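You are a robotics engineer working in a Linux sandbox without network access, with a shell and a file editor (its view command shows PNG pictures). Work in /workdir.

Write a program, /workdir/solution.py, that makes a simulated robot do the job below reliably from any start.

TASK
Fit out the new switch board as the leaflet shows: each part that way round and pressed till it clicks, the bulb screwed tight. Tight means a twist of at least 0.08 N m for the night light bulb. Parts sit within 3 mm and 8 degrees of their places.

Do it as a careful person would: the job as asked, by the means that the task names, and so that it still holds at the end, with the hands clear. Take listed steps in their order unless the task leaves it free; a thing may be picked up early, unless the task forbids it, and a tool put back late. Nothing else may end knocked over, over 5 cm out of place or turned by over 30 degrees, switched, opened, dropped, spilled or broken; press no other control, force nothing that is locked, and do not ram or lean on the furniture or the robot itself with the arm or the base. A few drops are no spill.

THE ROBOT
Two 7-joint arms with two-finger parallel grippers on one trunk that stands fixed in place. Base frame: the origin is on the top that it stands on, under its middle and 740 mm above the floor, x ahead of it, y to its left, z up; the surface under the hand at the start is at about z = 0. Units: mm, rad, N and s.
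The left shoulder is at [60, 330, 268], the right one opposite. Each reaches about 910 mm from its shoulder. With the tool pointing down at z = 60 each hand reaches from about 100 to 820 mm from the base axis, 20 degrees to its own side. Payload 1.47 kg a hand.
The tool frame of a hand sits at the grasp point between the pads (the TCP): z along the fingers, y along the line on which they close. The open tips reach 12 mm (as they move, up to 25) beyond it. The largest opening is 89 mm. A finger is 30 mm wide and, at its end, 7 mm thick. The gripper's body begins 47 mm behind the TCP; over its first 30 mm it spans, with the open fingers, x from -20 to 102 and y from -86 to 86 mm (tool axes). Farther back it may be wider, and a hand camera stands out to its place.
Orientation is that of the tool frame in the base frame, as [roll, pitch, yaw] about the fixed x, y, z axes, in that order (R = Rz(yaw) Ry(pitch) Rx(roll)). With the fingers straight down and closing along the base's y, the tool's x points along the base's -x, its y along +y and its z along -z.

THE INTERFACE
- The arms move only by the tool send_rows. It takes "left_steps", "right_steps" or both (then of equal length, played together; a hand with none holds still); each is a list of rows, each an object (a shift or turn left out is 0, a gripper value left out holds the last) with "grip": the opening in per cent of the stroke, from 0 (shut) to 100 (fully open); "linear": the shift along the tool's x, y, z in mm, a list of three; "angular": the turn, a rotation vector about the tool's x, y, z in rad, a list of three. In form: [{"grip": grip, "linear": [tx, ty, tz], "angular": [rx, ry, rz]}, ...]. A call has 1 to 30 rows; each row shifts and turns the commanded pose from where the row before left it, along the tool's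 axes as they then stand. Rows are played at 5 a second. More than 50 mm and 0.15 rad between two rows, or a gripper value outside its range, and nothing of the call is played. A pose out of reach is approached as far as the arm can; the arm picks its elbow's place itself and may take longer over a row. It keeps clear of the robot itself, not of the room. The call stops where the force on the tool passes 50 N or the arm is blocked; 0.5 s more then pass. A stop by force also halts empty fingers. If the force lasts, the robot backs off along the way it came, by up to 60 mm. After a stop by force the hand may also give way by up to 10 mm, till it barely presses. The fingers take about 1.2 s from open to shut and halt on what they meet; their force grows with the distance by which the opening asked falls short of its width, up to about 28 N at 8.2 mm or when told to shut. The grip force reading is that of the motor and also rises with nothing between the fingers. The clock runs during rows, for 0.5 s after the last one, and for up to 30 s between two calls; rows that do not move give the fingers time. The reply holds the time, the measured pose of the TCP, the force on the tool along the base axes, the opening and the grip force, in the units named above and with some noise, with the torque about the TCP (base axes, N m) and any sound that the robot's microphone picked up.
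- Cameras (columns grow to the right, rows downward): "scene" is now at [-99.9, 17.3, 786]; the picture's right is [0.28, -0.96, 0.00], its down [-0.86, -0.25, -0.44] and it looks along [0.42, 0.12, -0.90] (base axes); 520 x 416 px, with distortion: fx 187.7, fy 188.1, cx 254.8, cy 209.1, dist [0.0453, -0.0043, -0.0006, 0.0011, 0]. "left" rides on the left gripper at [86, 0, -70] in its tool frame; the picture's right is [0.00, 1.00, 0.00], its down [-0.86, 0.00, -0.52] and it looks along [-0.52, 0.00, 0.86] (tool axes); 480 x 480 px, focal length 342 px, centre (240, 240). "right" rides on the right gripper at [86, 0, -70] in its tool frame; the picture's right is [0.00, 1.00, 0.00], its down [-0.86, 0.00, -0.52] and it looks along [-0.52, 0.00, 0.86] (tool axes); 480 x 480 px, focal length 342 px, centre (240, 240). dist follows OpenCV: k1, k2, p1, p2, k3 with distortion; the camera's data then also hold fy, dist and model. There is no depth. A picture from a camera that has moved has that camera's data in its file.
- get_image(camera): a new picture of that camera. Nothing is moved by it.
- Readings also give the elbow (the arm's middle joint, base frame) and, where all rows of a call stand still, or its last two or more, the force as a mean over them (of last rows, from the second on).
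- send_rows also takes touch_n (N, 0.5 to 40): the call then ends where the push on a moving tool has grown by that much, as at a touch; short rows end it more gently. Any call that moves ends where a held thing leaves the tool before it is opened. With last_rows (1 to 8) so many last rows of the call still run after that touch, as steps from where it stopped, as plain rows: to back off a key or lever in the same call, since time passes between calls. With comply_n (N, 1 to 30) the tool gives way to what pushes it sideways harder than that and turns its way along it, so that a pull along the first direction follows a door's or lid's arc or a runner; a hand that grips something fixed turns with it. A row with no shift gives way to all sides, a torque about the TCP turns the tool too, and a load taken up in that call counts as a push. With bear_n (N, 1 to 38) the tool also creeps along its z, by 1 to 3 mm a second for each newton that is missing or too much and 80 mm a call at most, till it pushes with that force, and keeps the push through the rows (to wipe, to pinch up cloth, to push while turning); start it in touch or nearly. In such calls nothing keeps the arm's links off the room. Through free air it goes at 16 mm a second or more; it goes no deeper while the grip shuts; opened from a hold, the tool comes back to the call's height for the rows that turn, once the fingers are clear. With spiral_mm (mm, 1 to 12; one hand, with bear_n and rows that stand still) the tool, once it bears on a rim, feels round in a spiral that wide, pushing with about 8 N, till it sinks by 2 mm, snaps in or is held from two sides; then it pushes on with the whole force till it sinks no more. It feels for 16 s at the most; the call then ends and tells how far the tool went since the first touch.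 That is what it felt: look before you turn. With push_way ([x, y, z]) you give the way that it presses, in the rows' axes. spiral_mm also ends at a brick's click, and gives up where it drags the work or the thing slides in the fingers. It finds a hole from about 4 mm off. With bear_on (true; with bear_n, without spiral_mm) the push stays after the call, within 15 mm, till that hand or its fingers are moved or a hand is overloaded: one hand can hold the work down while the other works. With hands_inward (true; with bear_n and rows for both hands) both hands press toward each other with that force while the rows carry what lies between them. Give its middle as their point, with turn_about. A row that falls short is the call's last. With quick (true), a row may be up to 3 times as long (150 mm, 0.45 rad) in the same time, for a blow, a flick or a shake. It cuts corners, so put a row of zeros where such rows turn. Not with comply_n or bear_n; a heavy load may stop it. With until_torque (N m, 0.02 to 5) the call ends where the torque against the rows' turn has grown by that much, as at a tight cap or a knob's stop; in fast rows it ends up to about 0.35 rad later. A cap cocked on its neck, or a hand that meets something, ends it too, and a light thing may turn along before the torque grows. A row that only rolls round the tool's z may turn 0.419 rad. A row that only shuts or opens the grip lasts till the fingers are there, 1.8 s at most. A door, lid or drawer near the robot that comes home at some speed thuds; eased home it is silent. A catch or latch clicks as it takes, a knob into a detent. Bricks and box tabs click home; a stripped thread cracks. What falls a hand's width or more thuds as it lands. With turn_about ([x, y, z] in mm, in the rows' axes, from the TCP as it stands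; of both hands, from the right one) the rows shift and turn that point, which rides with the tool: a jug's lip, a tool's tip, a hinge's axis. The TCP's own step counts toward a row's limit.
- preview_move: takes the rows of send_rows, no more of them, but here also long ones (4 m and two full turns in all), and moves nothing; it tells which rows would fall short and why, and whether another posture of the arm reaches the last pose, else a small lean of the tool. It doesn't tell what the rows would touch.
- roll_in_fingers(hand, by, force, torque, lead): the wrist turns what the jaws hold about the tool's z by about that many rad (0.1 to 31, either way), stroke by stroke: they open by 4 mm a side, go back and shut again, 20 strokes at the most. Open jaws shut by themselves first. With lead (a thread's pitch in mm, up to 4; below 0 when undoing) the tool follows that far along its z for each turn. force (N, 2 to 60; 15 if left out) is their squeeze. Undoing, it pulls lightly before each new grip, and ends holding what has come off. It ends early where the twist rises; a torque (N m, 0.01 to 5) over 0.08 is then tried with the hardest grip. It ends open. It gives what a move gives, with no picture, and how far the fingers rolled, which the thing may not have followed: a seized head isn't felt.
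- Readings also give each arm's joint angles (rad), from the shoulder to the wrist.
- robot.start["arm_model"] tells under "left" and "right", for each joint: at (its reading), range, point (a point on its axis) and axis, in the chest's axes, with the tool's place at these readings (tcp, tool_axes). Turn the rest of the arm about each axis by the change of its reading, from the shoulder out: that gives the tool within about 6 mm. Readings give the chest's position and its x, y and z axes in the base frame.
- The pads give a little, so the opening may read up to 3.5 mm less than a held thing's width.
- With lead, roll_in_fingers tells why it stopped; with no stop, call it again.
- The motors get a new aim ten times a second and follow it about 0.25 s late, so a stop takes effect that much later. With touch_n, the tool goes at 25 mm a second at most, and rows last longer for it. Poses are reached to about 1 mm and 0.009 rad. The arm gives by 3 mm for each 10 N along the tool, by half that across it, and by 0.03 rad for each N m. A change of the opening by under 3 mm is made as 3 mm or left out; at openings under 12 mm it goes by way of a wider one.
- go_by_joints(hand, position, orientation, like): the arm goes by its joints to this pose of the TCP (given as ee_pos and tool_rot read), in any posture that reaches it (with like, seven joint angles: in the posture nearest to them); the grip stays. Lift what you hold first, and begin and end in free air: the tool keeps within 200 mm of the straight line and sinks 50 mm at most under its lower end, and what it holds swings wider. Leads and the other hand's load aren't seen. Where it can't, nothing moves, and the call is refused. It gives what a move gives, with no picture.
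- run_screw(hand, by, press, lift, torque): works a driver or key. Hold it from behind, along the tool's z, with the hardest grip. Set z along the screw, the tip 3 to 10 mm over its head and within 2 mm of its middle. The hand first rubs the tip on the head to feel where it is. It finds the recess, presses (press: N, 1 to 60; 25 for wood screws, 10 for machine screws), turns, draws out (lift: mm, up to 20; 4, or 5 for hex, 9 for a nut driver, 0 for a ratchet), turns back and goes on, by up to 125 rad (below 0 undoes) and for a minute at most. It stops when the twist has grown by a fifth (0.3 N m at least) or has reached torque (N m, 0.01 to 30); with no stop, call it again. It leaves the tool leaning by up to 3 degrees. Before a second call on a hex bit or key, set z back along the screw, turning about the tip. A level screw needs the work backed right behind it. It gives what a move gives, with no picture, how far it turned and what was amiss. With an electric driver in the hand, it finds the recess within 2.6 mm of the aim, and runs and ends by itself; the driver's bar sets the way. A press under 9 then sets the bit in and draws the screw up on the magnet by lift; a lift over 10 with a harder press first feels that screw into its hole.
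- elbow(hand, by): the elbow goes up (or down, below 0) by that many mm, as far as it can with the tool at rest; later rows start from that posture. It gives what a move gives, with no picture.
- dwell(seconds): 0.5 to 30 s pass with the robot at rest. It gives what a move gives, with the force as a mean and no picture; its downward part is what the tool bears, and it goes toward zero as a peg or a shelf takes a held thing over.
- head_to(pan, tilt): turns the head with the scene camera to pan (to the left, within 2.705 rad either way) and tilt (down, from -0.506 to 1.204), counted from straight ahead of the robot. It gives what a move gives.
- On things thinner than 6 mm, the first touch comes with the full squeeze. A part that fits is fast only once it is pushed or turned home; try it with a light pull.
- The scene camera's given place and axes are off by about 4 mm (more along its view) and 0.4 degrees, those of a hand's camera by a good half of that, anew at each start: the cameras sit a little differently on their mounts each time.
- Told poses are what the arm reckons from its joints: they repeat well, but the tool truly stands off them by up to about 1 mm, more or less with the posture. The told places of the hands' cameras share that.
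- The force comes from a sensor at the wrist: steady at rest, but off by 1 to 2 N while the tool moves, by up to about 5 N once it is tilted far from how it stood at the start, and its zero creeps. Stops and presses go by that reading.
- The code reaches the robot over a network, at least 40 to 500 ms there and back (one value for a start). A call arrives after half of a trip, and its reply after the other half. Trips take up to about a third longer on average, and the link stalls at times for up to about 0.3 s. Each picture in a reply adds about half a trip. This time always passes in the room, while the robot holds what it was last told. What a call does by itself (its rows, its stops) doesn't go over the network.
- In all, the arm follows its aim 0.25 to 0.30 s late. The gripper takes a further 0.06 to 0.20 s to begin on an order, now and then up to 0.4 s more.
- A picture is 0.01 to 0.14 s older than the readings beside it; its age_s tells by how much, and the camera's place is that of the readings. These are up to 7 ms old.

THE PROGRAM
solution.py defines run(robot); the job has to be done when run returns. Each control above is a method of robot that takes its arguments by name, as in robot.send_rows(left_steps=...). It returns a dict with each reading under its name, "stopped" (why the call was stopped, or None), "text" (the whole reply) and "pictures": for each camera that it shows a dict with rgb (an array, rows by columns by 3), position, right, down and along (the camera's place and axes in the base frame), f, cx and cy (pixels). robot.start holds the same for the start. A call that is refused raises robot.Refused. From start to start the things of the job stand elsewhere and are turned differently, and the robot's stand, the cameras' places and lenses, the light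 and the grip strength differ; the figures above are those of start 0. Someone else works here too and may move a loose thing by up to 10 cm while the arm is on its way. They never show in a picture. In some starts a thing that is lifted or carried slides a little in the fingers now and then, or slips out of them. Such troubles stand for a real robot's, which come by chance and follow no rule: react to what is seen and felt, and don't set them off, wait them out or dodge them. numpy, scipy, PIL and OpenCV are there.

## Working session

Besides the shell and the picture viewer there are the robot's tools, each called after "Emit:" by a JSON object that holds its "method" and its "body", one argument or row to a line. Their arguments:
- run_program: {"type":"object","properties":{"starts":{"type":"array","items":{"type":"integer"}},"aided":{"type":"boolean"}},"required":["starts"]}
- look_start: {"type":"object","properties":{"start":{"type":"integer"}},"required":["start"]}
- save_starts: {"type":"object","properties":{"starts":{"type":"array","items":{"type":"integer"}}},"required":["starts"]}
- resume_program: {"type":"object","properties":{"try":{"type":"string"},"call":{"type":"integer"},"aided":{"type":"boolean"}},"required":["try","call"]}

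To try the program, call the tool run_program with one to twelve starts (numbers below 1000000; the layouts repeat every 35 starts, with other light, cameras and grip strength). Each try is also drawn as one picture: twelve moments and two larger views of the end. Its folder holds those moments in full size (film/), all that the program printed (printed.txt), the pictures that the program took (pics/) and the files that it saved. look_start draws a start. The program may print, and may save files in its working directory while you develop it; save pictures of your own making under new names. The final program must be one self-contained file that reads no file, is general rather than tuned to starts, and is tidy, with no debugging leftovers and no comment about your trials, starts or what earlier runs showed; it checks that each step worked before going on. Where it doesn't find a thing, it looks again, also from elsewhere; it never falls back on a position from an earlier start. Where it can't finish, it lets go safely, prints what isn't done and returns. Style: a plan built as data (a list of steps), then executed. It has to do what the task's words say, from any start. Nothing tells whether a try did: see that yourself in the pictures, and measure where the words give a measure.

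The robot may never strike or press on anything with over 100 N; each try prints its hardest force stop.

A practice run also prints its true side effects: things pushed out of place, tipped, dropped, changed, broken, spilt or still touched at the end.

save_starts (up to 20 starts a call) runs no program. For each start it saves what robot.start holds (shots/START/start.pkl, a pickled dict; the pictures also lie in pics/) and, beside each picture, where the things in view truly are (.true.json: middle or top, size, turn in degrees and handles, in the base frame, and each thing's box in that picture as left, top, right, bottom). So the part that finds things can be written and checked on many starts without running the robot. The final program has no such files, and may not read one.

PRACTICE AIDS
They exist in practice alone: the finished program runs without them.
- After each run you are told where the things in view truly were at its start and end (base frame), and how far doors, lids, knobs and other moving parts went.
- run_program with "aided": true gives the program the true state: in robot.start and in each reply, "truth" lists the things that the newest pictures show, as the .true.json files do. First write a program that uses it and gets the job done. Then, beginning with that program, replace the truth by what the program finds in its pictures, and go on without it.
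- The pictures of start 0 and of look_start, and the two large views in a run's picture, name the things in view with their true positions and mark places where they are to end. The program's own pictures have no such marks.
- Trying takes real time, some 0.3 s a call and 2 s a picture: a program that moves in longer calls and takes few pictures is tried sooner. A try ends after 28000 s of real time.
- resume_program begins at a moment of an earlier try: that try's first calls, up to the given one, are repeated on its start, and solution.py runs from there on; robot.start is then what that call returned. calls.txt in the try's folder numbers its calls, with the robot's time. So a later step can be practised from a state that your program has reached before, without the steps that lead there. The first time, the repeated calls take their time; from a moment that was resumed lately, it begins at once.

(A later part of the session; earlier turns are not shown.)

```bash
cd /workdir && sed -n 420,900p solution.py
```

```text
                              oblong(30, 38, tip - 72, 0, inner * 0.6 + side * 32)])]
    return Kind("fingers", Shape([("any", points) for points in solids], pitch=40.0))


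def finger_outline(opening):
    """The edges of the fingers that stand out against the background."""
    lines = np.array([[(15.45, 2.2, -1.17), (15.45, 5.6, -1.17)], [(16.95, 6.46, -2), (17.0, 6.46, -14)],
                      [(10.95, 0, -1.0), (-10.05, 0, -1.08)], [(-14.22, 0, -4.1), (-14.12, 0, -30.1)],
                      [(10.5, 12.21, -13), (10.56, 12.21, -30)]]) + (0, opening / 2, tip_reach(opening) - 0.5)
    sampled = [along(*line * (1, side, 1), 1.0) for side in (-1, 1) for line in lines]
    return Outline(*zip(*[(point, way) for points, way, _ in sampled for point in points]))


def hand_balls(opening):
    """Balls (x, y, z, radius) that fill the hand, in the tool's frame; the pads come first."""
    tip, half, r = tip_reach(opening), opening / 2, PAD_THICKNESS / 2
    balls = []
    for side in (-1, 1):
        balls += [(x, side * (half + r), tip - back, r)
                  for x in np.linspace(r - PAD_WIDTH / 2, PAD_WIDTH / 2 - r, 7)
                  for back in np.linspace(r, PAD_LENGTH - r, 8) if abs(x) > 12 or back < 9]
    for side in (-1, 1):
        balls += [(x, side * (half + 9), tip - back, 4.3) for x in (-4.5, 4.5) for back in range(13, 41, 6)]
        balls += [(x, side * (half + 11), tip - 47, 7) for x in (-8, 0, 8)]
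        balls += [(0, side * (half + out), tip - back, 11) for out, back in ((24, 60), (36, 72))]
    balls += [(x, y, -60, 14) for x in (-10, 10) for y in range(-40, 41, 16)]
    balls += [(0, y, z, radius) for y in (-25, 0, 25) for z, radius in ((-82, 30), (-108, 34), (-135, 38))]
    balls += [(-48, y, z, 11) for y in (-7, 7) for z in (-92, -109)]
    balls += [(x, y, z, 9) for y in (-6, 6) for x, z in ((85, -81), (94, -75), (100, -85), (90, -90))]
    balls += [(70, 0, -100, 9), (52, 0, -112, 9), (0, 0, -170, 45), (0, 0, -215, 42), (0, 0, -255, 42)]
    return np.array(balls, float)


# ---------------------------------------------------------------------------- pictures

def told_camera(picture):
    return axes(np.array(picture["down"]), picture["along"], picture["position"])


def blur(image, sigma):
    return cv2.GaussianBlur(image, (0, 0), sigma)


def grown(mask, margin):
    """The mask with so many pixels added all round, or taken away if the number is negative."""
    kernel = cv2.getStructuringElement(cv2.MORPH_ELLIPSE, (2 * abs(margin) + 1,) * 2)
    return (cv2.dilate if margin > 0 else cv2.erode)(mask.astype(np.uint8), kernel) > 0


def ramp(value, no, yes):
    """-1 where the value says no, 1 where it says yes."""
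    return np.clip(2 * (value - no) / (yes - no) - 1, -1, 1)


class View:
    """A picture with its camera, worked up into maps of edges and colours."""

    def __init__(self, picture, pose):
        self.rgb = np.ascontiguousarray(picture["rgb"], np.uint8)
        self.pose = pose
        self.focal = np.array([picture["f"], picture.get("fy", picture["f"])])
        self.centre = np.array([picture["cx"], picture["cy"]]) - 0.5
        self.bulge = picture["dist"][:2] if picture.get("dist") is not None else None
        self.size = np.array(self.rgb.shape[1::-1])
        self.free = np.zeros(self.rgb.shape[:2], bool)      # where the robot is not in the way
        self.free[3:-9, 3:-3] = True
        self.screens = []                                   # things close to the lens
        self.light = blur((self.rgb.astype(np.float32) / 255) ** 2.2, 0.6)
        self.log = np.log(blur(self.rgb.astype(np.float32), 0.8) + 14)
        dx, dy = (cv2.Sobel(self.log, cv2.CV_32F, *order, scale=1 / 8) for order in ((1, 0), (0, 1)))
        xx, yy, xy = ((a * b) @ np.full(3, 1 / 3, np.float32) for a, b in ((dx, dx), (dy, dy), (dx, dy)))
        self.contrast = np.sqrt(xx + yy)
        self.faint = max(0.022, 3 * float(np.median(self.contrast[::3, ::3])))
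        self._grain = {0: np.dstack([xx - yy, 2 * xy]) / (xx + yy + self.faint ** 2)[..., None]}
        self.colours = None

    @property
    def eye(self):
        return self.pose[:3, 3]

    def zoom(self, point):
        return self.focal[0] / max(np.linalg.norm(point - self.eye), 1.0)

    def project(self, local):
        """Pixels of points given in the camera's frame."""
        flat = local[..., :2] / np.maximum(local[..., 2:], 1.0)
        if self.bulge is not None:
            r2 = np.minimum(np.sum(flat ** 2, -1, keepdims=True), 4.0)
            flat = flat * (1 + self.bulge[0] * r2 + self.bulge[1] * r2 ** 2)
        return flat * self.focal + self.centre

    def pixels(self, points):
        return self.project((points - self.eye) @ self.pose[:3, :3])

    def index(self, pixels):
        """Flat indices of pixels; those outside the picture fall on its rim, which is never free."""
        u = np.clip(pixels[..., 0] + 0.5, 0, self.size[0] - 1).astype(np.intp)
        v = np.clip(pixels[..., 1] + 0.5, 0, self.size[1] - 1).astype(np.intp)
        return v * self.size[0] + u

    def rays(self, pixels):
        flat = bent = (pixels - self.centre) / self.focal
        for _ in range(0 if self.bulge is None else 4):
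            r2 = np.sum(flat ** 2, -1, keepdims=True)
            flat = bent / (1 + self.bulge[0] * r2 + self.bulge[1] * r2 ** 2)
        return flat @ self.pose[:3, :2].T + self.pose[:3, 2]

    def ground(self, pixels, z):
        """The points at height z that these pixels show."""
        rays = self.rays(pixels)
        return self.eye + rays * (z - self.eye[2]) / np.minimum(rays[..., 2:], -1e-3)

    def ground_map(self, z):
        return self.ground(np.dstack(np.meshgrid(*map(np.arange, self.size))), z)

    def unhidden(self, points, others=()):
        clear = np.ones(len(points), bool)
        for thing in (*self.screens, *others):
            sight, offset = unit(points - self.eye), thing.middle - self.eye
            near = offset @ offset - (sight @ offset) ** 2 < (thing.kind.shape.radius + 3) ** 2
            if near.any():
                clear[near] &= ~thing.hides(points[near], self.eye, 0.0 if thing in self.screens else 1.0)
        return clear

    def shows(self, points, others=()):
        return self.free.ravel()[self.index(self.pixels(points))] & self.unhidden(points, others)

    def cover(self, things, margin=0, colours=COLOURS):
        """The pixels that these things, or their patches of these colours, take up."""
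        mask = np.zeros(self.free.shape, np.uint8)
        for thing in things:
            for colour, patch in thing.kind.shape.patches:
                local = carry(inverse(self.pose) @ thing.pose, patch)
                ahead = local[:, 2] > 10
                if colour in colours and ahead.any():
                    a, b = local[ahead, None], local[None, ~ahead]
                    cuts = a + (b - a) * (a[..., 2:] - 10) / (a[..., 2:] - b[..., 2:])
                    pixels = self.project(np.vstack([local[ahead], cuts.reshape(-1, 3)]))
                    cv2.fillConvexPoly(mask, cv2.convexHull(pixels.round().astype(np.int32)), 1)
        return grown(mask, margin)

    def block_out(self, balls):
        """Mark the pixels that these balls take up as not free."""
        grid = np.dstack(np.meshgrid(*(np.arange(1.5, n, 4) for n in self.size)))
        rays = unit(self.rays(grid)).astype(np.float32)
        offsets = balls[:, :3] - self.eye
        limit = np.sqrt(np.maximum(np.sum(offsets ** 2, 1) - (balls[:, 3] + 10) ** 2, 1))
        hit = (rays @ offsets.T.astype(np.float32) > limit).any(-1).astype(np.uint8)
        self.free &= cv2.resize(hit, tuple(map(int, self.size))) == 0

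    def grain(self, sigma):
        """The edges as vectors at twice their angle, smeared over so many pixels."""
        level = round(2 * math.log2(max(sigma, 0.7) / 0.7))
        if level not in self._grain:
            sigma = 0.7 * 2 ** (level / 2)
            self._grain[level] = blur(self._grain[0], sigma) * math.hypot(1, sigma / 2.2)
        return self._grain[level].reshape(-1, 2)

    def sort_colours(self, bench, bench_colour):
        """Rate every pixel for each colour, as against the bare bench nearby."""
        red, green, blue = cv2.split(self.log - bench_colour.astype(np.float32))
        self.redness, self.yellowness = a, b = red - green, green - blue
        shade = (red + green + blue) / 3
        bare = (bench & (abs(shade) < 0.3) & (abs(a) < 0.05) & (abs(b) < 0.06))[::8, ::8].astype(np.float32)
        nearby = blur(shade[::8, ::8] * bare, 5) / (blur(bare, 5) + 0.02)
        self.shade = shade = shade - cv2.resize(nearby, tuple(map(int, self.size)))
        plain = np.minimum(ramp(abs(a), 0.16, 0.08), ramp(abs(b - 0.04), 0.24, 0.14))
        every = np.minimum.reduce
        maps = {
            "any": np.zeros_like(shade),
            "white": every([plain, ramp(shade, 0.1, 0.35)]),
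            "white side": every([plain, ramp(shade, -0.8, -0.4),
                                 0.6 * np.maximum(ramp(b, 0, 0.07), ramp(shade, 0, 0.3))]),
            "grey": every([plain, (ramp(shade, -0.7, -0.3) + ramp(shade, 0.07, 0.18)) / 2, ramp(b, 0.1, 0.03)]),
            "grey side": every([plain, ramp(shade, -1.0, -0.6), 0.3 * ramp(abs(shade), 0, 0.15)]),
            "black": every([plain, ramp(shade, 0.25, -0.4)]),
            "black side": every([plain, ramp(shade, -0.15, -0.55)]),
            "red": every([ramp(a, 0.05, 0.3), ramp(a - 2 * b, -0.15, 0.15)]),
            "brown": every([ramp(a, 0.1, 0.25), ramp(b, 0.03, 0.14), ramp(a, 0.9, 0.6)]),
            "brass": ramp(b, 0.05, 0.25),
            "blue": ramp(a + b, 0.0, -0.3),
            "beige": every([ramp(b, 0.07, 0.15), ramp(a - b, 0.05, -0.05), ramp(shade, -0.7, -0.3)]),
            "spot": ramp(shade - cv2.dilate(shade, np.ones((15, 15), np.uint8)), 0.0, -0.3),
        }
        maps["spot"] = np.maximum(maps["spot"], ramp(shade, 0.2, -0.3))
        self.colours = (np.array([maps[name] for name in COLOURS]) * self.free).reshape(len(COLOURS), -1)

    def colour(self, name):
        return self.colours[COLOURS.index(name)].reshape(self.free.shape)

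    def find_edges(self, pixels, across, reach):
        """Offset and contrast of the likeliest edge on a short line through each pixel."""
        offsets = np.arange(-reach - 1, reach + 1.01, 0.5)
        line = (pixels[:, None] + across[:, None] * offsets[:, None]).astype(np.float32)
        aside = (across[:, None, ::-1] * [1.2, -1.2]).astype(np.float32)
        light = sum(cv2.remap(self.light, line + k * aside, None, cv2.INTER_CUBIC,
                              borderMode=cv2.BORDER_REPLICATE) for k in (-1, 0, 1)) / 3
        slope = np.linalg.norm(light[:, 2:] - light[:, :-2], axis=-1)
        contrast = slope / (2.2 * np.linalg.norm(light[:, 1:-1], axis=-1) + 0.04)
        peak = (slope[:, 1:-1] >= slope[:, 2:]) & (slope[:, 1:-1] >= slope[:, :-2])
        merit = peak * np.sqrt(contrast[:, 1:-1]) * np.exp(-(offsets[2:-2] / reach) ** 2)
        row, k = np.arange(len(pixels)), merit.argmax(1) + 1
        before, at, after = slope[row, k - 1], slope[row, k], slope[row, k + 1]
        fine = np.clip(0.25 * (before - after) / (before - 2 * at + after - 1e-9), -0.5, 0.5)
        return offsets[k + 1] + fine, contrast[row, k] * peak[row, k - 1]


# ---------------------------------------------------------------------------- fitting shapes

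TELLING = np.array([3.0 if name in ("red", "blue", "brass") else 1.0 for name in COLOURS])
SIDE_OF = np.array([COLOURS.index(name + " side") if name + " side" in COLOURS else k
                    for k, name in enumerate(COLOURS)])


def edge_samples(view, shape, pose, others):
    """Points of the shape's edges that show, their normals in the picture, and their weights."""
    seen, weight = shape.edges_seen(carry(inverse(pose), view.eye))
    points = carry(pose, shape.edge[seen])
    step = view.pixels(points + shape.way[seen] @ pose[:3, :3].T) - view.pixels(points)
    weight = weight * np.minimum(np.linalg.norm(step, axis=1) / view.zoom(carry(pose, shape.middle)), 1)
    keep = view.unhidden(points, others)
    return points[keep], unit(step[keep, ::-1] * [1, -1]), weight[keep]


def face_samples(view, shape, pose, others):
    """Points of the shape's faces that show, their colours, and their weights."""
    seen, area = shape.faces_seen(carry(inverse(pose), view.eye))
    points, colour = carry(pose, shape.face[seen]), shape.colour[seen]
    weight = area / 8 * np.where(colour == shape.colour[0], 1, TELLING[colour]) * (colour > 0)
    colour = np.where(shape.normal[seen] @ pose[2, :3] < 0.6, SIDE_OF[colour], colour)
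    keep = view.unhidden(points, others)
    return points[keep], colour[keep], weight[keep]


def scan(views, shape, poses, shifts, step, others=()):
    """Try every pose at every shift; gives (score, pose) for the best shift of each, best first."""
    found = []
    shifts = shifts[:, None].astype(np.float32)
    for pose in poses:
        score = np.zeros(len(shifts))
        for view in views:
            points, across, weight = (a[::2] for a in edge_samples(view, shape, pose, others))
            index = view.index(view.pixels(points + shifts))
            wanted = np.column_stack([across[:, 0] ** 2 - across[:, 1] ** 2, 2 * across[:, 0] * across[:, 1]])
            grain = view.grain(0.6 * step * view.zoom(carry(pose, shape.middle)))[index]
            agree = grain[..., 0] * wanted[:, 0] + grain[..., 1] * wanted[:, 1]
            score += ((agree - 0.3) * view.free.ravel()[index]) @ weight * 2
            if isinstance(shape, Shape):
                points, colour, weight = face_samples(view, shape, pose, others)
                score += view.colours[colour, view.index(view.pixels(points + shifts))] @ weight
        best = score.argmax()
        found.append((score[best], shift(*shifts[best, 0]) @ pose))
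    return sorted(found, key=lambda entry: -entry[0])


def disc(radius, step, a=X, b=Y):
    """Shifts on a grid within a circle in the plane of a and b."""
    ticks = np.arange(-int(radius / step), int(radius / step) + 1) * step
    return np.array([u * a + v * b for u in ticks for v in ticks if math.hypot(u, v) <= radius + step / 2])


def adjust(views, shape, place, spread, reaches, others=()):
    """Fit unknowns, zero at first and about as large as spread, to the edges in the views.

    place(x, view) gives the poses of the shape and of the camera for the unknowns x.
    """
    spread = np.asarray(spread, float)
    x = np.zeros(len(spread))
    for reach in reaches:
        normal, right = np.eye(len(x)), -x
        for view in views:
            pose, view.pose = place(x * spread, view)
            points, across, weight = edge_samples(view, shape, pose, others)
            if len(points) < 4:
                continue
            pixels, own = view.pixels(points), carry(inverse(pose), points)
            offset, contrast = view.find_edges(pixels, across, reach)
            weight = weight / weight.max() * view.free.ravel()[view.index(pixels)]
            weight *= contrast ** 2 / (contrast ** 2 + (2 * view.faint) ** 2)
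            weight *= 1 / (1 + (offset / (0.3 * reach)) ** 2) / (0.4 * reach) ** 2
            slopes = np.zeros((len(points), len(x)))
            for k in np.flatnonzero(spread):
                moved, camera = place((x + 0.01 * np.eye(len(x))[k]) * spread, view)
                slopes[:, k] = np.sum((view.project(carry(inverse(camera) @ moved, own)) - pixels) * across, 1) / 0.01
            normal += slopes.T @ (slopes * weight[:, None])
            right = right + slopes.T @ (offset * weight)
        x = x + np.linalg.solve(normal, right)
    for view in views:
        view.pose = place(x * spread, view)[1]
    return x * spread


FLAT = (5, 5, 0, 0, 0, 0.2)                 # a thing that lies on a known surface
TUMBLED = (5, 5, 5, 0.2, 0.2, 0.2)
COARSE_TO_FINE = (5, 5, 3.5, 3.5, 2.5, 2, 1.5, 1.5)


def refine(views, shape, pose, spread, others=(), reaches=COARSE_TO_FINE, frame=UPRIGHT):
    """The pose that fits the edges, moved about the shape's middle along the axes of frame."""
    pivot = frame.copy()
    pivot[:3, 3] = carry(pose, shape.middle)
    rest = inverse(pivot) @ pose
    x = adjust(views, shape, lambda x, view: (pivot @ nudge(x) @ rest, view.pose), spread, reaches, others)
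    return pivot @ nudge(x) @ rest


@dataclass
class Rating:
    score: float        # the weight of evidence
    edges: float        # the share of the edges that are there
    colours: float      # how well the colours agree, -1 to 1
    shown: float        # the share of the shape that is in sight

    @property
    def match(self):
        return min(0.65 * self.edges + 0.35 * self.colours, 1.3 * self.edges)


def edges_found(view, shape, pose, others=()):
    """How much of the shape's edges the picture has in the right places, and how much of them is in sight."""
    points, across, length = edge_samples(view, shape, pose, others)
    if len(points) < 4:
        return 0.0, 1.0
    pixels = view.pixels(points)
    length = length * view.free.ravel()[view.index(pixels)]
    offset, contrast = view.find_edges(pixels, across, 2.0)
    return (contrast ** 2 / (contrast ** 2 + view.faint ** 2) * np.exp(-(offset / 1.5) ** 2)) @ length, length.sum() + 1


def rate(view, shape, pose, others=()):
    """How well the picture bears out that the shape is at this pose."""
    whole = shape.faces_seen(carry(inverse(pose), view.eye))[0]
    points, colour, area = face_samples(view, shape, pose, others)
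    index = view.index(view.pixels(points))
    free = view.free.ravel()[index]
    colours = view.colours[colour, index] @ area
    edges, length = edges_found(view, shape, pose, others)
    return Rating(1.5 * (edges - 0.4 * length) + colours, edges / length, colours / (area @ free + 1),
                  free.sum() / max(len(whole), 1))


def markings(view, thing, others):
    """The points on a thing's faces at which the picture has an edge, and the edges' normals in the picture.

    Faces that are seen at a grazing angle mirror the room and are left out.
    """
    shape, back = thing.kind.shape, inverse(thing.pose)
    pixels = np.argwhere(view.cover([thing], 2) & view.free & (view.contrast > view.faint))[:, ::-1]
    pixels = np.vstack([pixels, view.pixels(thing.middle).round()])
    grain = view.grain(0)[view.index(pixels)]
    angle = np.arctan2(grain[:, 1], grain[:, 0]) / 2
    across = np.column_stack([np.cos(angle), np.sin(angle)])
    offset, contrast = view.find_edges(pixels, across, 1.5)
    eye, far = carry(back, view.eye), carry(back, view.eye + 500 * view.rays(pixels + across * offset[:, None]))
    share = np.minimum(shape.meets(far, eye, 0.6), 1)
    points = eye + (far - eye) * share[:, None]
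    keep = (abs(offset) <= 0.5) & (contrast > 1.5 * view.faint) & (share < 1) & (shape.facing(points, eye, 0.6) > 0.35)
    points = carry(thing.pose, points)
    keep = np.flatnonzero(keep & view.unhidden(points, others))[::3]
    return points[keep], across[keep]


def imprint(view, thing, others):
    """An outline, in a thing's frame, of its edges just as the picture shows them, and of its markings."""
    back, plane = inverse(thing.pose), view.pose[:3, :2].T
    points, across, _ = edge_samples(view, thing.kind.shape, thing.pose, ())
    offset, contrast = view.find_edges(view.pixels(points), across, 2.0)
    points += across @ plane * (offset * (contrast > 1.5 * view.faint) / view.zoom(thing.middle))[:, None]
    if thing.kind is not BULB:
        points, across = map(np.vstack, zip((points, across), markings(view, thing, others)))
    return Outline(carry(back, points), (across[:, ::-1] * (1, -1)) @ plane @ back[:3, :3].T)


# ---------------------------------------------------------------------------- arms

# The links of the right arm with all joints at zero, from its shoulder:
# the joints before the link, the two ends of its axis, and its radius.
LINKS = (
    (0, (0, 0, -250), (0, 0, -70), 50), (1, (0, 0, 0), (0, 70, 0), 54),
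    (2, (0, 75, 0), (0, 75, 105), 52), (2, (0, 40, 105), (0, 0, 105), 52),
    (3, (0, 0, 150), (0, 0, 200), 48), (3, (20, 0, 240), (52, 10, 293), 52),
    (4, (52, -30, 293), (52, -65, 293), 52), (4, (26, -65, 315), (-25, -65, 360), 50),
    (4, (-25, -10, 360), (-25, 0, 410), 50), (5, (-25, 0, 450), (-25, 0, 520), 46),
    (5, (-25, -45, 545), (-25, -60, 635), 42), (6, (-25, 0, 635), (-101, 0, 625), 44),
    (6, (-101, 0, 660), (-101, 0, 720), 44))
REACH = 915.0
JOINT_MARGIN = 0.08


class Arm:
    """The kinematics of one arm. Postures may come in batches."""

    def __init__(self, model, chest):
        undone, twists, self.points, self.axes = np.eye(4), [], [], []
        for point, axis, angle in zip(carry(chest, model["point"]), unit(model["axis"]), model["at"]):
            axis = chest[:3, :3] @ axis
            self.points.append(carry(undone, point))
            self.axes.append(undone[:3, :3] @ axis)
            undone = undone @ about(point, -axis * angle)
            twist = np.zeros((4, 4))
            twist[:3, :3] = np.cross(np.eye(3), self.axes[-1])
            twist[:3, 3] = -twist[:3, :3] @ self.points[-1]
            twists.append(twist)
        self.points, self.axes, self.twists = np.array(self.points), np.array(self.axes), np.array(twists)
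        self.home = undone @ chest @ axes(np.array(model["tool_axes"][1]), model["tool_axes"][2], model["tcp"])
        self.low, self.high = (np.array(model["range"]) + (JOINT_MARGIN, -JOINT_MARGIN)).T
        self.shoulder = self.points[0]
        mirror = np.array([1, np.sign(self.axes[0, 2]), 1])
        balls = [(link, *self.shoulder + mirror * point, radius) for link, a, b, radius in LINKS
                 for point in np.linspace(a, b, 2 + int(math.dist(a, b) / 45))]
        self.link = np.array(balls)[:, 0].astype(int)
        self.link_balls = np.array(balls)[:, 1:]

    def frames(self, posture):
        """How each link has moved from where it is with all joints at zero."""
        angle = np.asarray(posture)[..., None, None]
        steps = np.eye(4) + np.sin(angle) * self.twists + (1 - np.cos(angle)) * (self.twists @ self.twists)
        frames = [np.broadcast_to(np.eye(4), steps[..., 0, :, :].shape)]
        for k in range(7):
            frames.append(frames[-1] @ steps[..., k, :, :])
        return np.stack(frames, -3)

    def tool(self, posture):
        return self.frames(posture)[..., 7, :, :] @ self.home

    def balls(self, posture):
        frames = self.frames(posture)[..., self.link, :3, :]
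        centres = (frames[..., :3] @ self.link_balls[:, :3, None])[..., 0] + frames[..., 3]
        return np.concatenate([centres, np.broadcast_to(self.link_balls[:, 3:], centres[..., :1].shape)], -1)

    def jacobian(self, postures):
        """The tool's poses and how they change with the joints, with lengths in units of 300 mm."""
        frames = self.frames(postures)
        tool = frames[:, 7] @ self.home
        axis = (frames[:, :7, :3, :3] @ self.axes[..., None])[..., 0]
        point = (frames[:, :7, :3, :3] @ self.points[..., None])[..., 0] + frames[:, :7, :3, 3]
        return tool, np.concatenate([np.cross(axis, tool[:, None, :3, 3] - point) / 300, axis], -1).swapaxes(1, 2)

    def solve(self, poses, seeds, rounds=25):
        """Postures near the seeds that reach the poses, and which of them truly do."""
        postures = np.array(seeds, float)
        for _ in range(rounds):
            tool, jacobian = self.jacobian(postures)
            miss = np.hstack([(poses[..., :3, 3] - tool[:, :3, 3]) / 300,
                              rotation_vector(poses[..., :3, :3] @ tool[:, :3, :3].swapaxes(1, 2))])
            size = np.linalg.norm(miss, axis=1)
            if size.max() < 1e-4:
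                break
            square = jacobian @ jacobian.swapaxes(1, 2) + (1e-4 + 0.05 * size ** 2)[:, None, None] * np.eye(6)
            step = (jacobian.swapaxes(1, 2) @ np.linalg.solve(square, miss[..., None]))[..., 0]
            postures = np.clip(postures + np.clip(step, -0.8, 0.8), self.low, self.high)
        return postures, size < 2e-3

    def strain(self, postures):
        """How awkward the postures are: near a limit or a singularity, with the elbow low or the wrist bent back."""
        slack = np.minimum(postures - self.low, self.high - postures)
        deftness = np.linalg.svd(self.jacobian(postures)[1], compute_uv=False)[:, -1]
        frames = self.frames(postures)
        elbow, wrist = (frames[:, k, :3] @ np.append(self.points[k], 1) - self.shoulder for k in (3, 5))
        line = unit(wrist)
        out, up = (unit(v - line * np.sum(v * line, 1, keepdims=True)) for v in (elbow, Z))
        swivel = np.arccos(np.clip(np.sum(out * up, 1), -1, 1))
        return (3 * np.sum(np.maximum(1 - slack / 0.35, 0) ** 2, 1) + 6 * np.maximum(1 - deftness / 0.25, 0) ** 2
                + 0.5 * swivel ** 2 + np.maximum(abs(postures[:, 2]) - 1.6, 0) + 2.5 * (postures[:, 5] < 0))

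    def bearing(self, point):
        """The angle of the first joint that turns the arm toward a point."""
        return math.atan2(point[1] - self.shoulder[1], point[0] - self.shoulder[0]) * self.axes[0, 2]

    def postures(self, pose):
        """The distinct postures that reach a pose, with their strain, the easiest first."""
        bearing = self.bearing(carry(pose, (0, 0, -200)))
        seeds = [(bearing - 0.6 * swing, 0.2, swing, 1.6, roll, bend, spin)
                 for swing in (-1.2, -0.5, 0, 0.5, 1.2) for spin in (-1.9, 0, 1.9)
                 for roll, bend in ((0, 1.2), (1.6, 1.0), (-1.6, 1.0), (0, -0.7))]
        postures, reached = self.solve(pose, np.clip(seeds, self.low, self.high))
        postures = postures[reached]
        if not len(postures):
            return postures, np.zeros(0)
        strain, kept = self.strain(postures), []
        for k in np.argsort(strain):
```

```bash
cd /workdir && sed -n 900,1360p solution.py
```

```text
        for k in np.argsort(strain):
            if all(abs(postures[k] - postures[j]).max() > 0.2 for j in kept):
                kept.append(k)
        return postures[kept], strain[kept]


# ---------------------------------------------------------------------------- the room

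def pole(radius, a, b):
    return np.vstack([ring(radius, z, x, y, 12) for x, y, z in (a, b)])


def fixture(name, solids, pose=UPRIGHT):
    return Thing(Kind(name, Shape([("any", points) for points in solids], pitch=300.0)), pose)


MAST = fixture("mast", [pole(53, (0, 0, 0), (0, 0, 82)), slab(224, 74, 78, 112, -20),
                        pole(22, (0, 0, 100), (-155, 0, 710))])
HEAD = fixture("head", [pole(22, (-155, 0, 710), (-155, 0, 880)), pole(80, (-120, 0, 740), (-120, 0, 900))])
FEET = [fixture("arm's foot", [pole(66, (60, y, 0), (60, y, 25)), slab(60, 70, 0, 70, -8, y)])
        for y in (330, -330)]
NO_WAY_ROUND = fixture("space behind the mast", [np.vstack([pole(20, (0, 0, 100), (-155, 0, 710)),
                                                            pole(20, (-900, 0, 0), (-900, 0, 900))])])
FIXTURES = [MAST, HEAD, *FEET, NO_WAY_ROUND]
BENCH_LOW, BENCH_HIGH = np.array([(-660, -372), (660, 464)])    # the bench's top, in the board's frame
WALL = fixture("wall", [slab(4000, 200, 0, 1500, 0, BENCH_HIGH[1] + 100)])
FAR = 60.0          # clearances beyond this are all alike


def ball_gaps(balls, others):
    """For each ball, the gap to the nearest of the others."""
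    a, b = balls[..., :3], others[..., :3]
    square = np.sum(a * a, -1)[..., None] + np.sum(b * b, -1)[..., None, :] - 2 * a @ b.swapaxes(-1, -2)
    return (np.sqrt(np.maximum(square, 0)) - others[..., None, :, 3]).min(-1) - balls[..., 3]


def carry_balls(poses, balls):
    centres = balls[:, :3] @ poses[..., :3, :3].swapaxes(-1, -2) + poses[..., None, :3, 3]
    return np.concatenate([centres, np.broadcast_to(balls[:, 3:], centres[..., :1].shape)], -1)


class Room:
    """What is known of the bench and of the things on it."""

    def __init__(self):
        self.fixtures = list(FIXTURES)
        self.board = None
        self.things = []
        self.unknown = 300.0        # things not yet seen may be so high
        self.lost_at = None         # where a part that is sought was last known to be
        self.mirages = []           # where a part seemed to be, but was not

    def set_board(self, pose):
        """Put the board at a pose, with the parts that are set in it and the wall behind it."""
        if self.board is None:
            self.board = Thing(BOARD, pose)
            self.things.append(self.board)
        self.board.pose = pose
        self.fixtures = [*FIXTURES, Thing(WALL.kind, pose)]
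        for thing in self.things:
            if thing.seat is not None:
                thing.pose = pose @ thing.seat

    def forget(self, thing):
        self.things = self.others(thing)

    def lose(self, thing):
        self.forget(thing)
        self.lost_at = thing.middle * (1, 1, 0)

    def missing(self, but=()):
        """The kinds of which fewer are known than there are, if these things do not count."""
        known = [thing.kind for thing in self.others(*but)]
        return [kind for kind in (*PARTS, BLOCK) if known.count(kind) < kind.count]

    def credible(self, thing):
        """Whether a thing matches well enough, for the place where it was seen, to be worth a closer look."""
        expected = self.lost_at is not None and math.dist(thing.middle, self.lost_at) < 120
        mirages = sum(math.dist(thing.middle[:2], place[:2]) < 30 for place in self.mirages)
        return thing.match > 0.5 - 0.15 * expected + 0.15 * min(mirages, 2)

    def others(self, *things):
        return [thing for thing in self.things if thing not in things]

    def loose(self, kinds=PARTS):
        return [thing for thing in self.things if thing.kind in kinds and thing.seat is None]

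    def seated(self):
        return [thing for thing in self.things if thing.seat is not None]

    def spots(self):
        """Places spread over the bench."""
        grid = np.mgrid[BENCH_LOW[0]:BENCH_HIGH[0]:40, BENCH_LOW[1]:BENCH_HIGH[1]:40, 15:16]
        return carry(self.board.pose, grid.reshape(3, -1).T)

    def space(self, points, but=()):
        """How far the points are from the nearest thing."""
        return np.min([thing.kind.shape.distance(carry(inverse(thing.pose), points))
                       for thing in self.fixtures + self.others(*but)], 0)

    def floors(self, place):
        """The heights at which a thing with its middle over this place can rest."""
        for thing in self.things:
            if thing.kind.floors and (abs(carry(inverse(thing.pose), place)) < thing.kind.shape.highs[0])[:2].all():
                return thing.kind.floors
        return (0,)

    def has_room_for(self, thing):
        """Whether a thing could be where it is without being sunk in another."""
        return (thing.bottom > min(self.floors(thing.middle)) - 5
                and self.space(carry(thing.pose, thing.kind.shape.corners), self.things).min() > -8
                and self.space(thing.middle[None], self.loose([BOARD, BLOCK]))[0] > 3)

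    def inset(self, points):
        """How far the points lie within the bench's rim."""
        if self.board is None:
            return 520 - np.linalg.norm(points[..., :2] - (330, 0), axis=-1)
        local = carry(inverse(self.board.pose), points)[..., :2]
        return np.minimum(local - BENCH_LOW, BENCH_HIGH - local).min(-1)

    def gaps(self, balls, but=()):
        """For each ball, the gap to the bench or to the nearest thing on it."""
        flat = balls.reshape(-1, 4)
        gaps = np.minimum(flat[:, 2] - flat[:, 3], FAR)
        for thing in self.fixtures + self.others(*but):
            shape, local = thing.kind.shape, carry(inverse(thing.pose), flat[:, :3])
            near = np.flatnonzero((abs(local - shape.middle) - shape.half).max(1) - flat[:, 3] < gaps)
            if len(near):
                gaps[near] = np.minimum(gaps[near], shape.distance(local[near]) - flat[near, 3])
        return gaps.reshape(balls.shape[:-1])

    def judge_colours(self, view, last_bench_colour=None):
        """Sort the view's colours against that of the bare bench, which is returned."""
        view.free &= ~view.cover([MAST, *FEET], 2)
        bare = view.free & (self.inset(view.ground_map(0)) > 0) & ~view.cover(self.things + view.screens, 3)
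        if bare.sum() < 5000 and last_bench_colour is not None:
            colour = last_bench_colour
        else:
            colour = np.median(view.log[bare if bare.sum() > 1000 else view.free], 0)
        view.sort_colours(bare, colour)
        return colour


# ---------------------------------------------------------------------------- moving a hand

TOUCH = 6.0                                             # a push that ends a move through free air
ROW_SHIFT, ROW_TURN, MOST_ROWS = 30.0, 0.12, 30
JOINT_SWEEP = np.array([22, 22, 14, 16, 9, 10, 4])      # checks for room along a rad of each joint


def rows_between(start, goal, step=ROW_SHIFT):
    """Rows that take the tool straight from one pose to another."""
    way = inverse(start) @ goal
    spin = rotation_vector(way)
    count = math.ceil(max(np.linalg.norm(way[:3, 3]) / step, np.linalg.norm(spin) / ROW_TURN))
    count = min(max(count, 1), MOST_ROWS - 3)
    return [{"linear": (way[:3, 3] @ turn(spin * k / count)[:3, :3] / count).tolist(),
             "angular": (spin / count).tolist()} for k in range(count)]


class Link:
    """The robot's controls and its latest readings."""

    def __init__(self, robot):
        self.robot = robot
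        self.reading = robot.start
        self.clicks = 0

    def call(self, control, **arguments):
        try:
            reply = getattr(self.robot, control)(**arguments)
        except self.robot.Refused as refusal:
            raise Trouble(f"{control} was refused: {refusal}") from None
        if "left_ee_pos" in reply:
            self.reading = reply
        self.clicks += any(sound in str(reply.get("heard")) for sound in ("snap", "click"))
        return reply

    def picture(self, camera):
        return self.call("get_image", camera=camera)["pictures"][camera]


class Hand:
    def __init__(self, link, room, side):
        self.link, self.room, self.side = link, room, side
        start = link.robot.start
        chest = axes(np.array(start["chest axes"][1]), start["chest axes"][2], start["chest position"])
        self.arm = Arm(start["arm_model"][side], chest)
        self.other = None
        self.parking = self.posture     # where it waits while the other hand works
        self.mounts = []            # measurements of how the camera sits off its told place
        self.bench_colour = None    # as this camera shows it
        self.load = None            # the thing in the fingers
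        self.hold = None            # its pose in the tool's frame
        self.aim = self.pose        # the pose that the tool was last told to take
        self.pushing = False        # whether a push has left the motors' aim deep in the work
        self.dead_ends = []         # postures to or from which no way was found

    def read(self, name):
        return np.array(self.link.reading[f"{self.side}_{name}"], float)

    @property
    def pose(self):
        T = shift(*self.read("ee_pos"))
        T[:3, :3] = Rotation.from_euler("xyz", self.read("tool_rot")).as_matrix()
        return T

    @property
    def posture(self):
        return self.read("joint angles")

    @property
    def opening(self):
        return float(np.clip(self.read("width"), 0, STROKE))

    def balls(self, posture=None):
        posture = self.posture if posture is None else posture
        return np.vstack([self.arm.balls(posture), carry_balls(self.arm.tool(posture), hand_balls(self.opening))])

    def clearance(self, postures, opening, other_posture):
        """For each posture, the least gap between the arm, with its load, and anything else."""
        own = hand_balls(opening)
        if self.load:
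            edge = carry(self.hold, self.load.kind.shape.edge[::6])
            own = np.vstack([own, np.column_stack([edge, np.zeros(len(edge))])])
        hand, arm, link = carry_balls(self.arm.tool(postures), own), self.arm.balls(postures), self.arm.link
        outer, other = hand[:, own[:, 3] != PAD_THICKNESS / 2], self.other.balls(other_posture)[None]
        return np.minimum.reduce([
            self.room.gaps(np.concatenate([hand, arm[:, link > 1]], 1), [self.load]).min(1),
            (hand[..., 2] - hand[..., 3]).min(1) - self.room.unknown,
            ball_gaps(outer, other).min(1) - 25,
            ball_gaps(arm[:, link > 1], other).min(1) - 15,
            ball_gaps(outer, arm[:, link < 4]).min(1) - 10,
            2 * (ball_gaps(arm[:, link == 5], arm[:, link < 3]).min(1) - 16),
            ball_gaps(hand[:, own[:, 2] > -120], arm[:, (link == 4) | (link == 5)]).min(1)])

    def act(self, control, **arguments):
        reply = self.link.call(control, **arguments)
        if self.load:
            self.load.pose = self.pose @ self.hold
        return reply

    def send(self, rows, **options):
        return self.act("send_rows", **{f"{self.side}_steps": rows}, **options)

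    def glide(self, goal, step=ROW_SHIFT, **options):
        """Move the tool straight toward a pose; tells whether it got there."""
        self.relax()
        reply = self.send(rows_between(self.aim, goal, step), **options)
        distance, angle = gap(self.pose, goal)
        arrived = not reply["stopped"] and distance < 3 and angle < 0.03
        self.aim = goal if arrived else self.pose
        return arrived

    def bear(self, force, toward=None, **options):
        """Push straight down with this force, on the spot or on the way to a pose; gives the robot's report."""
        rows = [{}] * 6 + ([] if toward is None else rows_between(self.aim, toward, 2))
        reply = self.send(rows, bear_n=force, push_way=(-Z @ self.pose[:3, :3]).tolist(), **options)
        self.aim, self.pushing = self.pose, True
        return reply["text"]

    def relax(self):
        """After a push, aim at where the tool truly is, so that it will not swerve as it leaves."""
        if self.pushing:
            self.pushing = False
            self.turn_joints(self.posture, self.pose)

    def rise(self, height, **options):
        return self.glide(shift(z=height) @ self.aim, **options)

    def set_opening(self, opening):
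        if abs(opening - self.opening) > 1:
            self.send([{"grip": float(np.clip(100 * opening / STROKE, 0, 100))}])

    def passable(self, start, goal, margin, ceiling):
        """Whether the joints may turn evenly from one posture to the other; margin(postures) is the room needed."""
        postures = np.linspace(start, goal, 3 + int(abs(goal - start) @ JOINT_SWEEP))
        places = self.arm.tool(postures)[:, :3, 3]
        line = np.linspace(places[0], places[-1], len(places))
        if self.load and self.room.inset(places).min() < min(40, self.room.inset(self.pose[:3, 3]) - 20):
            return False
        return (np.linalg.norm(places - line, axis=1).max() < 170
                and line[:, 2].min() - 40 < places[:, 2].min() and places[:, 2].max() < ceiling
                and (self.clearance(postures, self.opening, self.other.posture) > margin(postures)).all())

    def shortened(self, stops, margin, ceiling=math.inf):
        """As few of the stops as lead from the first to the last; None if they do not."""
        way, at = [], 0
        while at < len(stops) - 1:
            at = next((k for k in range(len(stops) - 1, at, -1)
                       if self.passable(stops[at], stops[k], margin, ceiling)), None)
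            if at is None:
                return None
            way.append(stops[at])
        return way

    def plain_route(self, goal, margin):
        """Postures that lead to the goal, up and over, with the tool as low as may be; or None."""
        line = np.linspace(self.posture, goal, 7)
        natural = self.arm.tool(line)
        straight = np.linspace(natural[0, :3, 3], natural[-1, :3, 3], len(line))
        outward = unit((natural[:, :3, 3] - self.arm.shoulder) * (1, 1, 0))
        tracks = (straight, natural[:, :3, 3], *(self.arm.shoulder + radius * outward for radius in (400, 260)))
        for rise, places in itertools.product((0, 35, 80, 150, 250), tracks):
            wanted = natural.copy()
            wanted[:, :2, 3], wanted[:, 2, 3] = places[:, :2], straight[:, 2] + rise
            raised = shift(z=rise) @ natural[[0, -1]]
            stops = self.arm.solve(np.array([raised[0], *wanted, raised[1]]), line[[0, *range(7), -1]], 10)[0]
            way = self.shortened([line[0], *stops, goal], margin, wanted[:, 2, 3].max() + 60)
            if way:
                return way
        return None

    def winding_route(self, goal, margin):
        """Postures that lead to the goal, found by growing a random tree of ways from either end; or None."""
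        def extend(tree, aim):
            way = min(tree, key=lambda way: abs(way[-1] - aim) @ JOINT_SWEEP)
            stop = way[-1] + (aim - way[-1]) * min(1, 12 / (abs(aim - way[-1]) @ JOINT_SWEEP + 1e-9))
            if not self.passable(way[-1], stop, margin, math.inf):
                return None
            tree.append(way + [stop])
            return tree[-1]

        trees = [[self.posture]], [[goal]]
        for side in (0, 1) * 400:
            between = self.posture + CHANCE.random() * (goal - self.posture)
            aim = np.clip(CHANCE.normal(between, 0.6), self.arm.low + 0.1, self.arm.high - 0.1)
            other = way = extend(trees[side], aim)
            while other:
                other = extend(trees[1 - side], way[-1])
                if other and np.allclose(other[-1], way[-1]):
                    return self.shortened((way + other[-2::-1])[::1 - 2 * side], margin)
        return None

    def route(self, goal, searches):
        """Postures that lead to the goal with as much room as can be had, though less near its ends; or None."""
        def margin(wanted, postures):
            progress = abs(postures[:, None] - ends) @ JOINT_SWEEP
            return np.minimum(wanted, (at_ends + wanted * progress / 10).min(1))

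        ends = np.array([self.posture, goal])
        at_ends = self.clearance(ends, self.opening, self.other.posture) - 3
        for search, wanted in searches:
            way = search(goal, functools.partial(margin, wanted))
            if way:
                return way
        return None

    def turn_joints(self, goal, pose=None):
        """Turn the joints evenly to a posture, which gives this pose; tells whether the robot would do it."""
        pose = self.arm.tool(goal) if pose is None else pose
        try:
            reply = self.act("go_by_joints", hand=self.side, position=pose[:3, 3].tolist(), like=goal.tolist(),
                             orientation=Rotation.from_matrix(pose[:3, :3]).as_euler("xyz").tolist())
        except Trouble:
            return False
        self.aim = self.pose if reply["stopped"] else pose
        if reply["stopped"]:
            raise Trouble(f"the {self.side} arm was stopped: {reply['stopped']}")
        return True

    def hop(self, goal):
        """Go to a posture, in stages if the robot will not do it in one; tells whether it got there."""
        for _ in range(8):
            start = self.posture
            if self.turn_joints(goal) or gap(self.pose, self.arm.tool(goal)) @ np.array([1, 100]) < 4:
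                return True
            if not any(self.turn_joints(start + share * (goal - start)) for share in (0.5, 0.7, 0.3, 0.15)):
                share = min(1, 0.3 / abs(goal - start).max())
                self.glide(self.arm.tool(start + share * (goal - start)))
            if abs(self.posture - start).max() < 0.01:
                break
        return False

    def travel(self, goal):
        """Go to a posture by a clear way, and by another if the robot will not take that one."""
        if abs(goal - self.posture).max() < 0.02:
            return
        plain = [(self.plain_route, 22), (self.plain_route, 10)]
        winding = [(self.winding_route, 10), (self.winding_route, 3)]
        for searches in (plain + winding, winding, winding):
            way = self.route(goal, searches)
            if way and all(map(self.hop, way)):
                return
            if not (way or self.load):
                break
        self.dead_ends += [goal, self.posture] if self.load else [goal, goal]
        raise Trouble(f"there is no clear way for the {self.side} arm")

    def choose_parking(self):
        """Find the folded posture, within a free swing, that is farthest from where the other arm will work."""
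        bearings = np.arange(-2.4, 2.5, 0.15)
        now = abs(bearings - self.arm.bearing(self.pose[:3, 3])).argmin()
        work = np.linspace(self.other.arm.shoulder, self.room.board.middle, 6)[:, :2]
        options = []
        for lean, bend in ((-0.7, 2.2), (-0.35, 1.9)):
            postures = np.array([(bearing, lean, 0, bend, 0, np.pi - lean - bend, 0) for bearing in bearings])
            balls = np.array([self.balls(posture)[np.count_nonzero(self.arm.link < 3):] for posture in postures])
            gaps = self.room.gaps(balls).min(1)
            swing = np.array([gaps[min(k, now):max(k, now) + 1].min() for k in range(len(gaps))])
            cost = crowding(self.clearance(postures, STROKE, self.other.posture), 40)
            cost += 50 * (swing < min(gaps[now], 20))
            cost -= np.linalg.norm(balls[:, :, None, :2] - work, axis=-1).min((1, 2)) / 50
            options += zip(cost + 0.3 * abs(bearings - bearings[now]), postures)
        self.parking = cheapest(options)[1]

    def reach(self, poses, opening=STROKE, coming_from=None):
        """The cost and the best posture for the first pose, from which the tool can glide to the others."""
        if any(np.linalg.norm(pose[:3, 3] - self.arm.shoulder) > REACH for pose in poses):
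            return math.inf, None
        first, cost = self.arm.postures(poses[0])
        if not len(first):
            return math.inf, None
        first, cost = first[:10], cost[:10] + sum(self.likeness(first[:10], end) for end in self.dead_ends)
        cost = cost + 0.12 * abs(first - (self.posture if coming_from is None else coming_from)).sum(1)
        cost += crowding(self.clearance(first, opening, self.other.parking) - 8, 25)
        for pose in poses[1:]:
            postures, reached = self.arm.solve(pose, first)
            links = self.arm.balls(postures)[:, self.arm.link > 1]
            cost += np.where(reached, self.arm.strain(postures), math.inf) / (len(poses) - 1)
            cost += crowding(self.room.gaps(links).min(1) - 8, 40)
        return cost.min(), first[cost.argmin()]

    def likeness(self, postures, failed):
        """The cost of postures for being like one that has failed, in their joints or in the tool's place."""
        apart = np.linalg.norm((self.arm.tool(postures) - self.arm.tool(failed))[:, :3, 3], axis=1)
        return 4 * (abs(postures - failed).max(1) < 0.7) + 2 * (apart < 50)

    def awkwardness(self, places):
        """How badly the places suit this arm for being far from it or close to it."""
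        distance = np.linalg.norm((np.asarray(places) - self.arm.shoulder)[..., :2], axis=-1)
        return (np.maximum(distance - 550, 0) / 130) ** 2 + (np.maximum(260 - distance, 0) / 80) ** 2

    def look(self):
        """A new picture from this hand's camera."""
        return self.view_of(self.link.picture(self.side))

    def measure_mount(self, picture):
        """See from the open fingers how the camera truly sits on the hand."""
        view, outline = View(picture, CAMERA), finger_outline(self.opening)
        shifts = np.vstack([disc(9, 1) + Z * z for z in range(-9, 10)])
        seen = refine([view], outline, scan([view], outline, [UPRIGHT], shifts, 1)[0][1], [3] * 3 + [0.004] * 3)
        mount = inverse(seen @ CAMERA) @ CAMERA
        self.mounts.append([*mount[:3, 3], *rotation_vector(mount)])

    def view_of(self, picture):
        if len(self.mounts) < 7 and self.opening > STROKE - 1:
            self.measure_mount(picture)
        view = View(picture, self.pose @ CAMERA @ nudge(np.median(self.mounts or [np.zeros(6)], 0)))
        view.screens = [Thing(fingers(self.opening), self.pose)]
        view.block_out(np.vstack([self.arm.balls(self.posture)[self.arm.link < 5], self.other.balls()]))
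        self.bench_colour = self.room.judge_colours(view, self.bench_colour)
        return view


def crowding(clearance, ample):
    """The cost of a clearance: none when it is ample, without bounds when there is none."""
    return np.where(clearance > 0, 4 * np.maximum(1 - clearance / ample, 0) ** 2, math.inf)


# ---------------------------------------------------------------------------- grips
```

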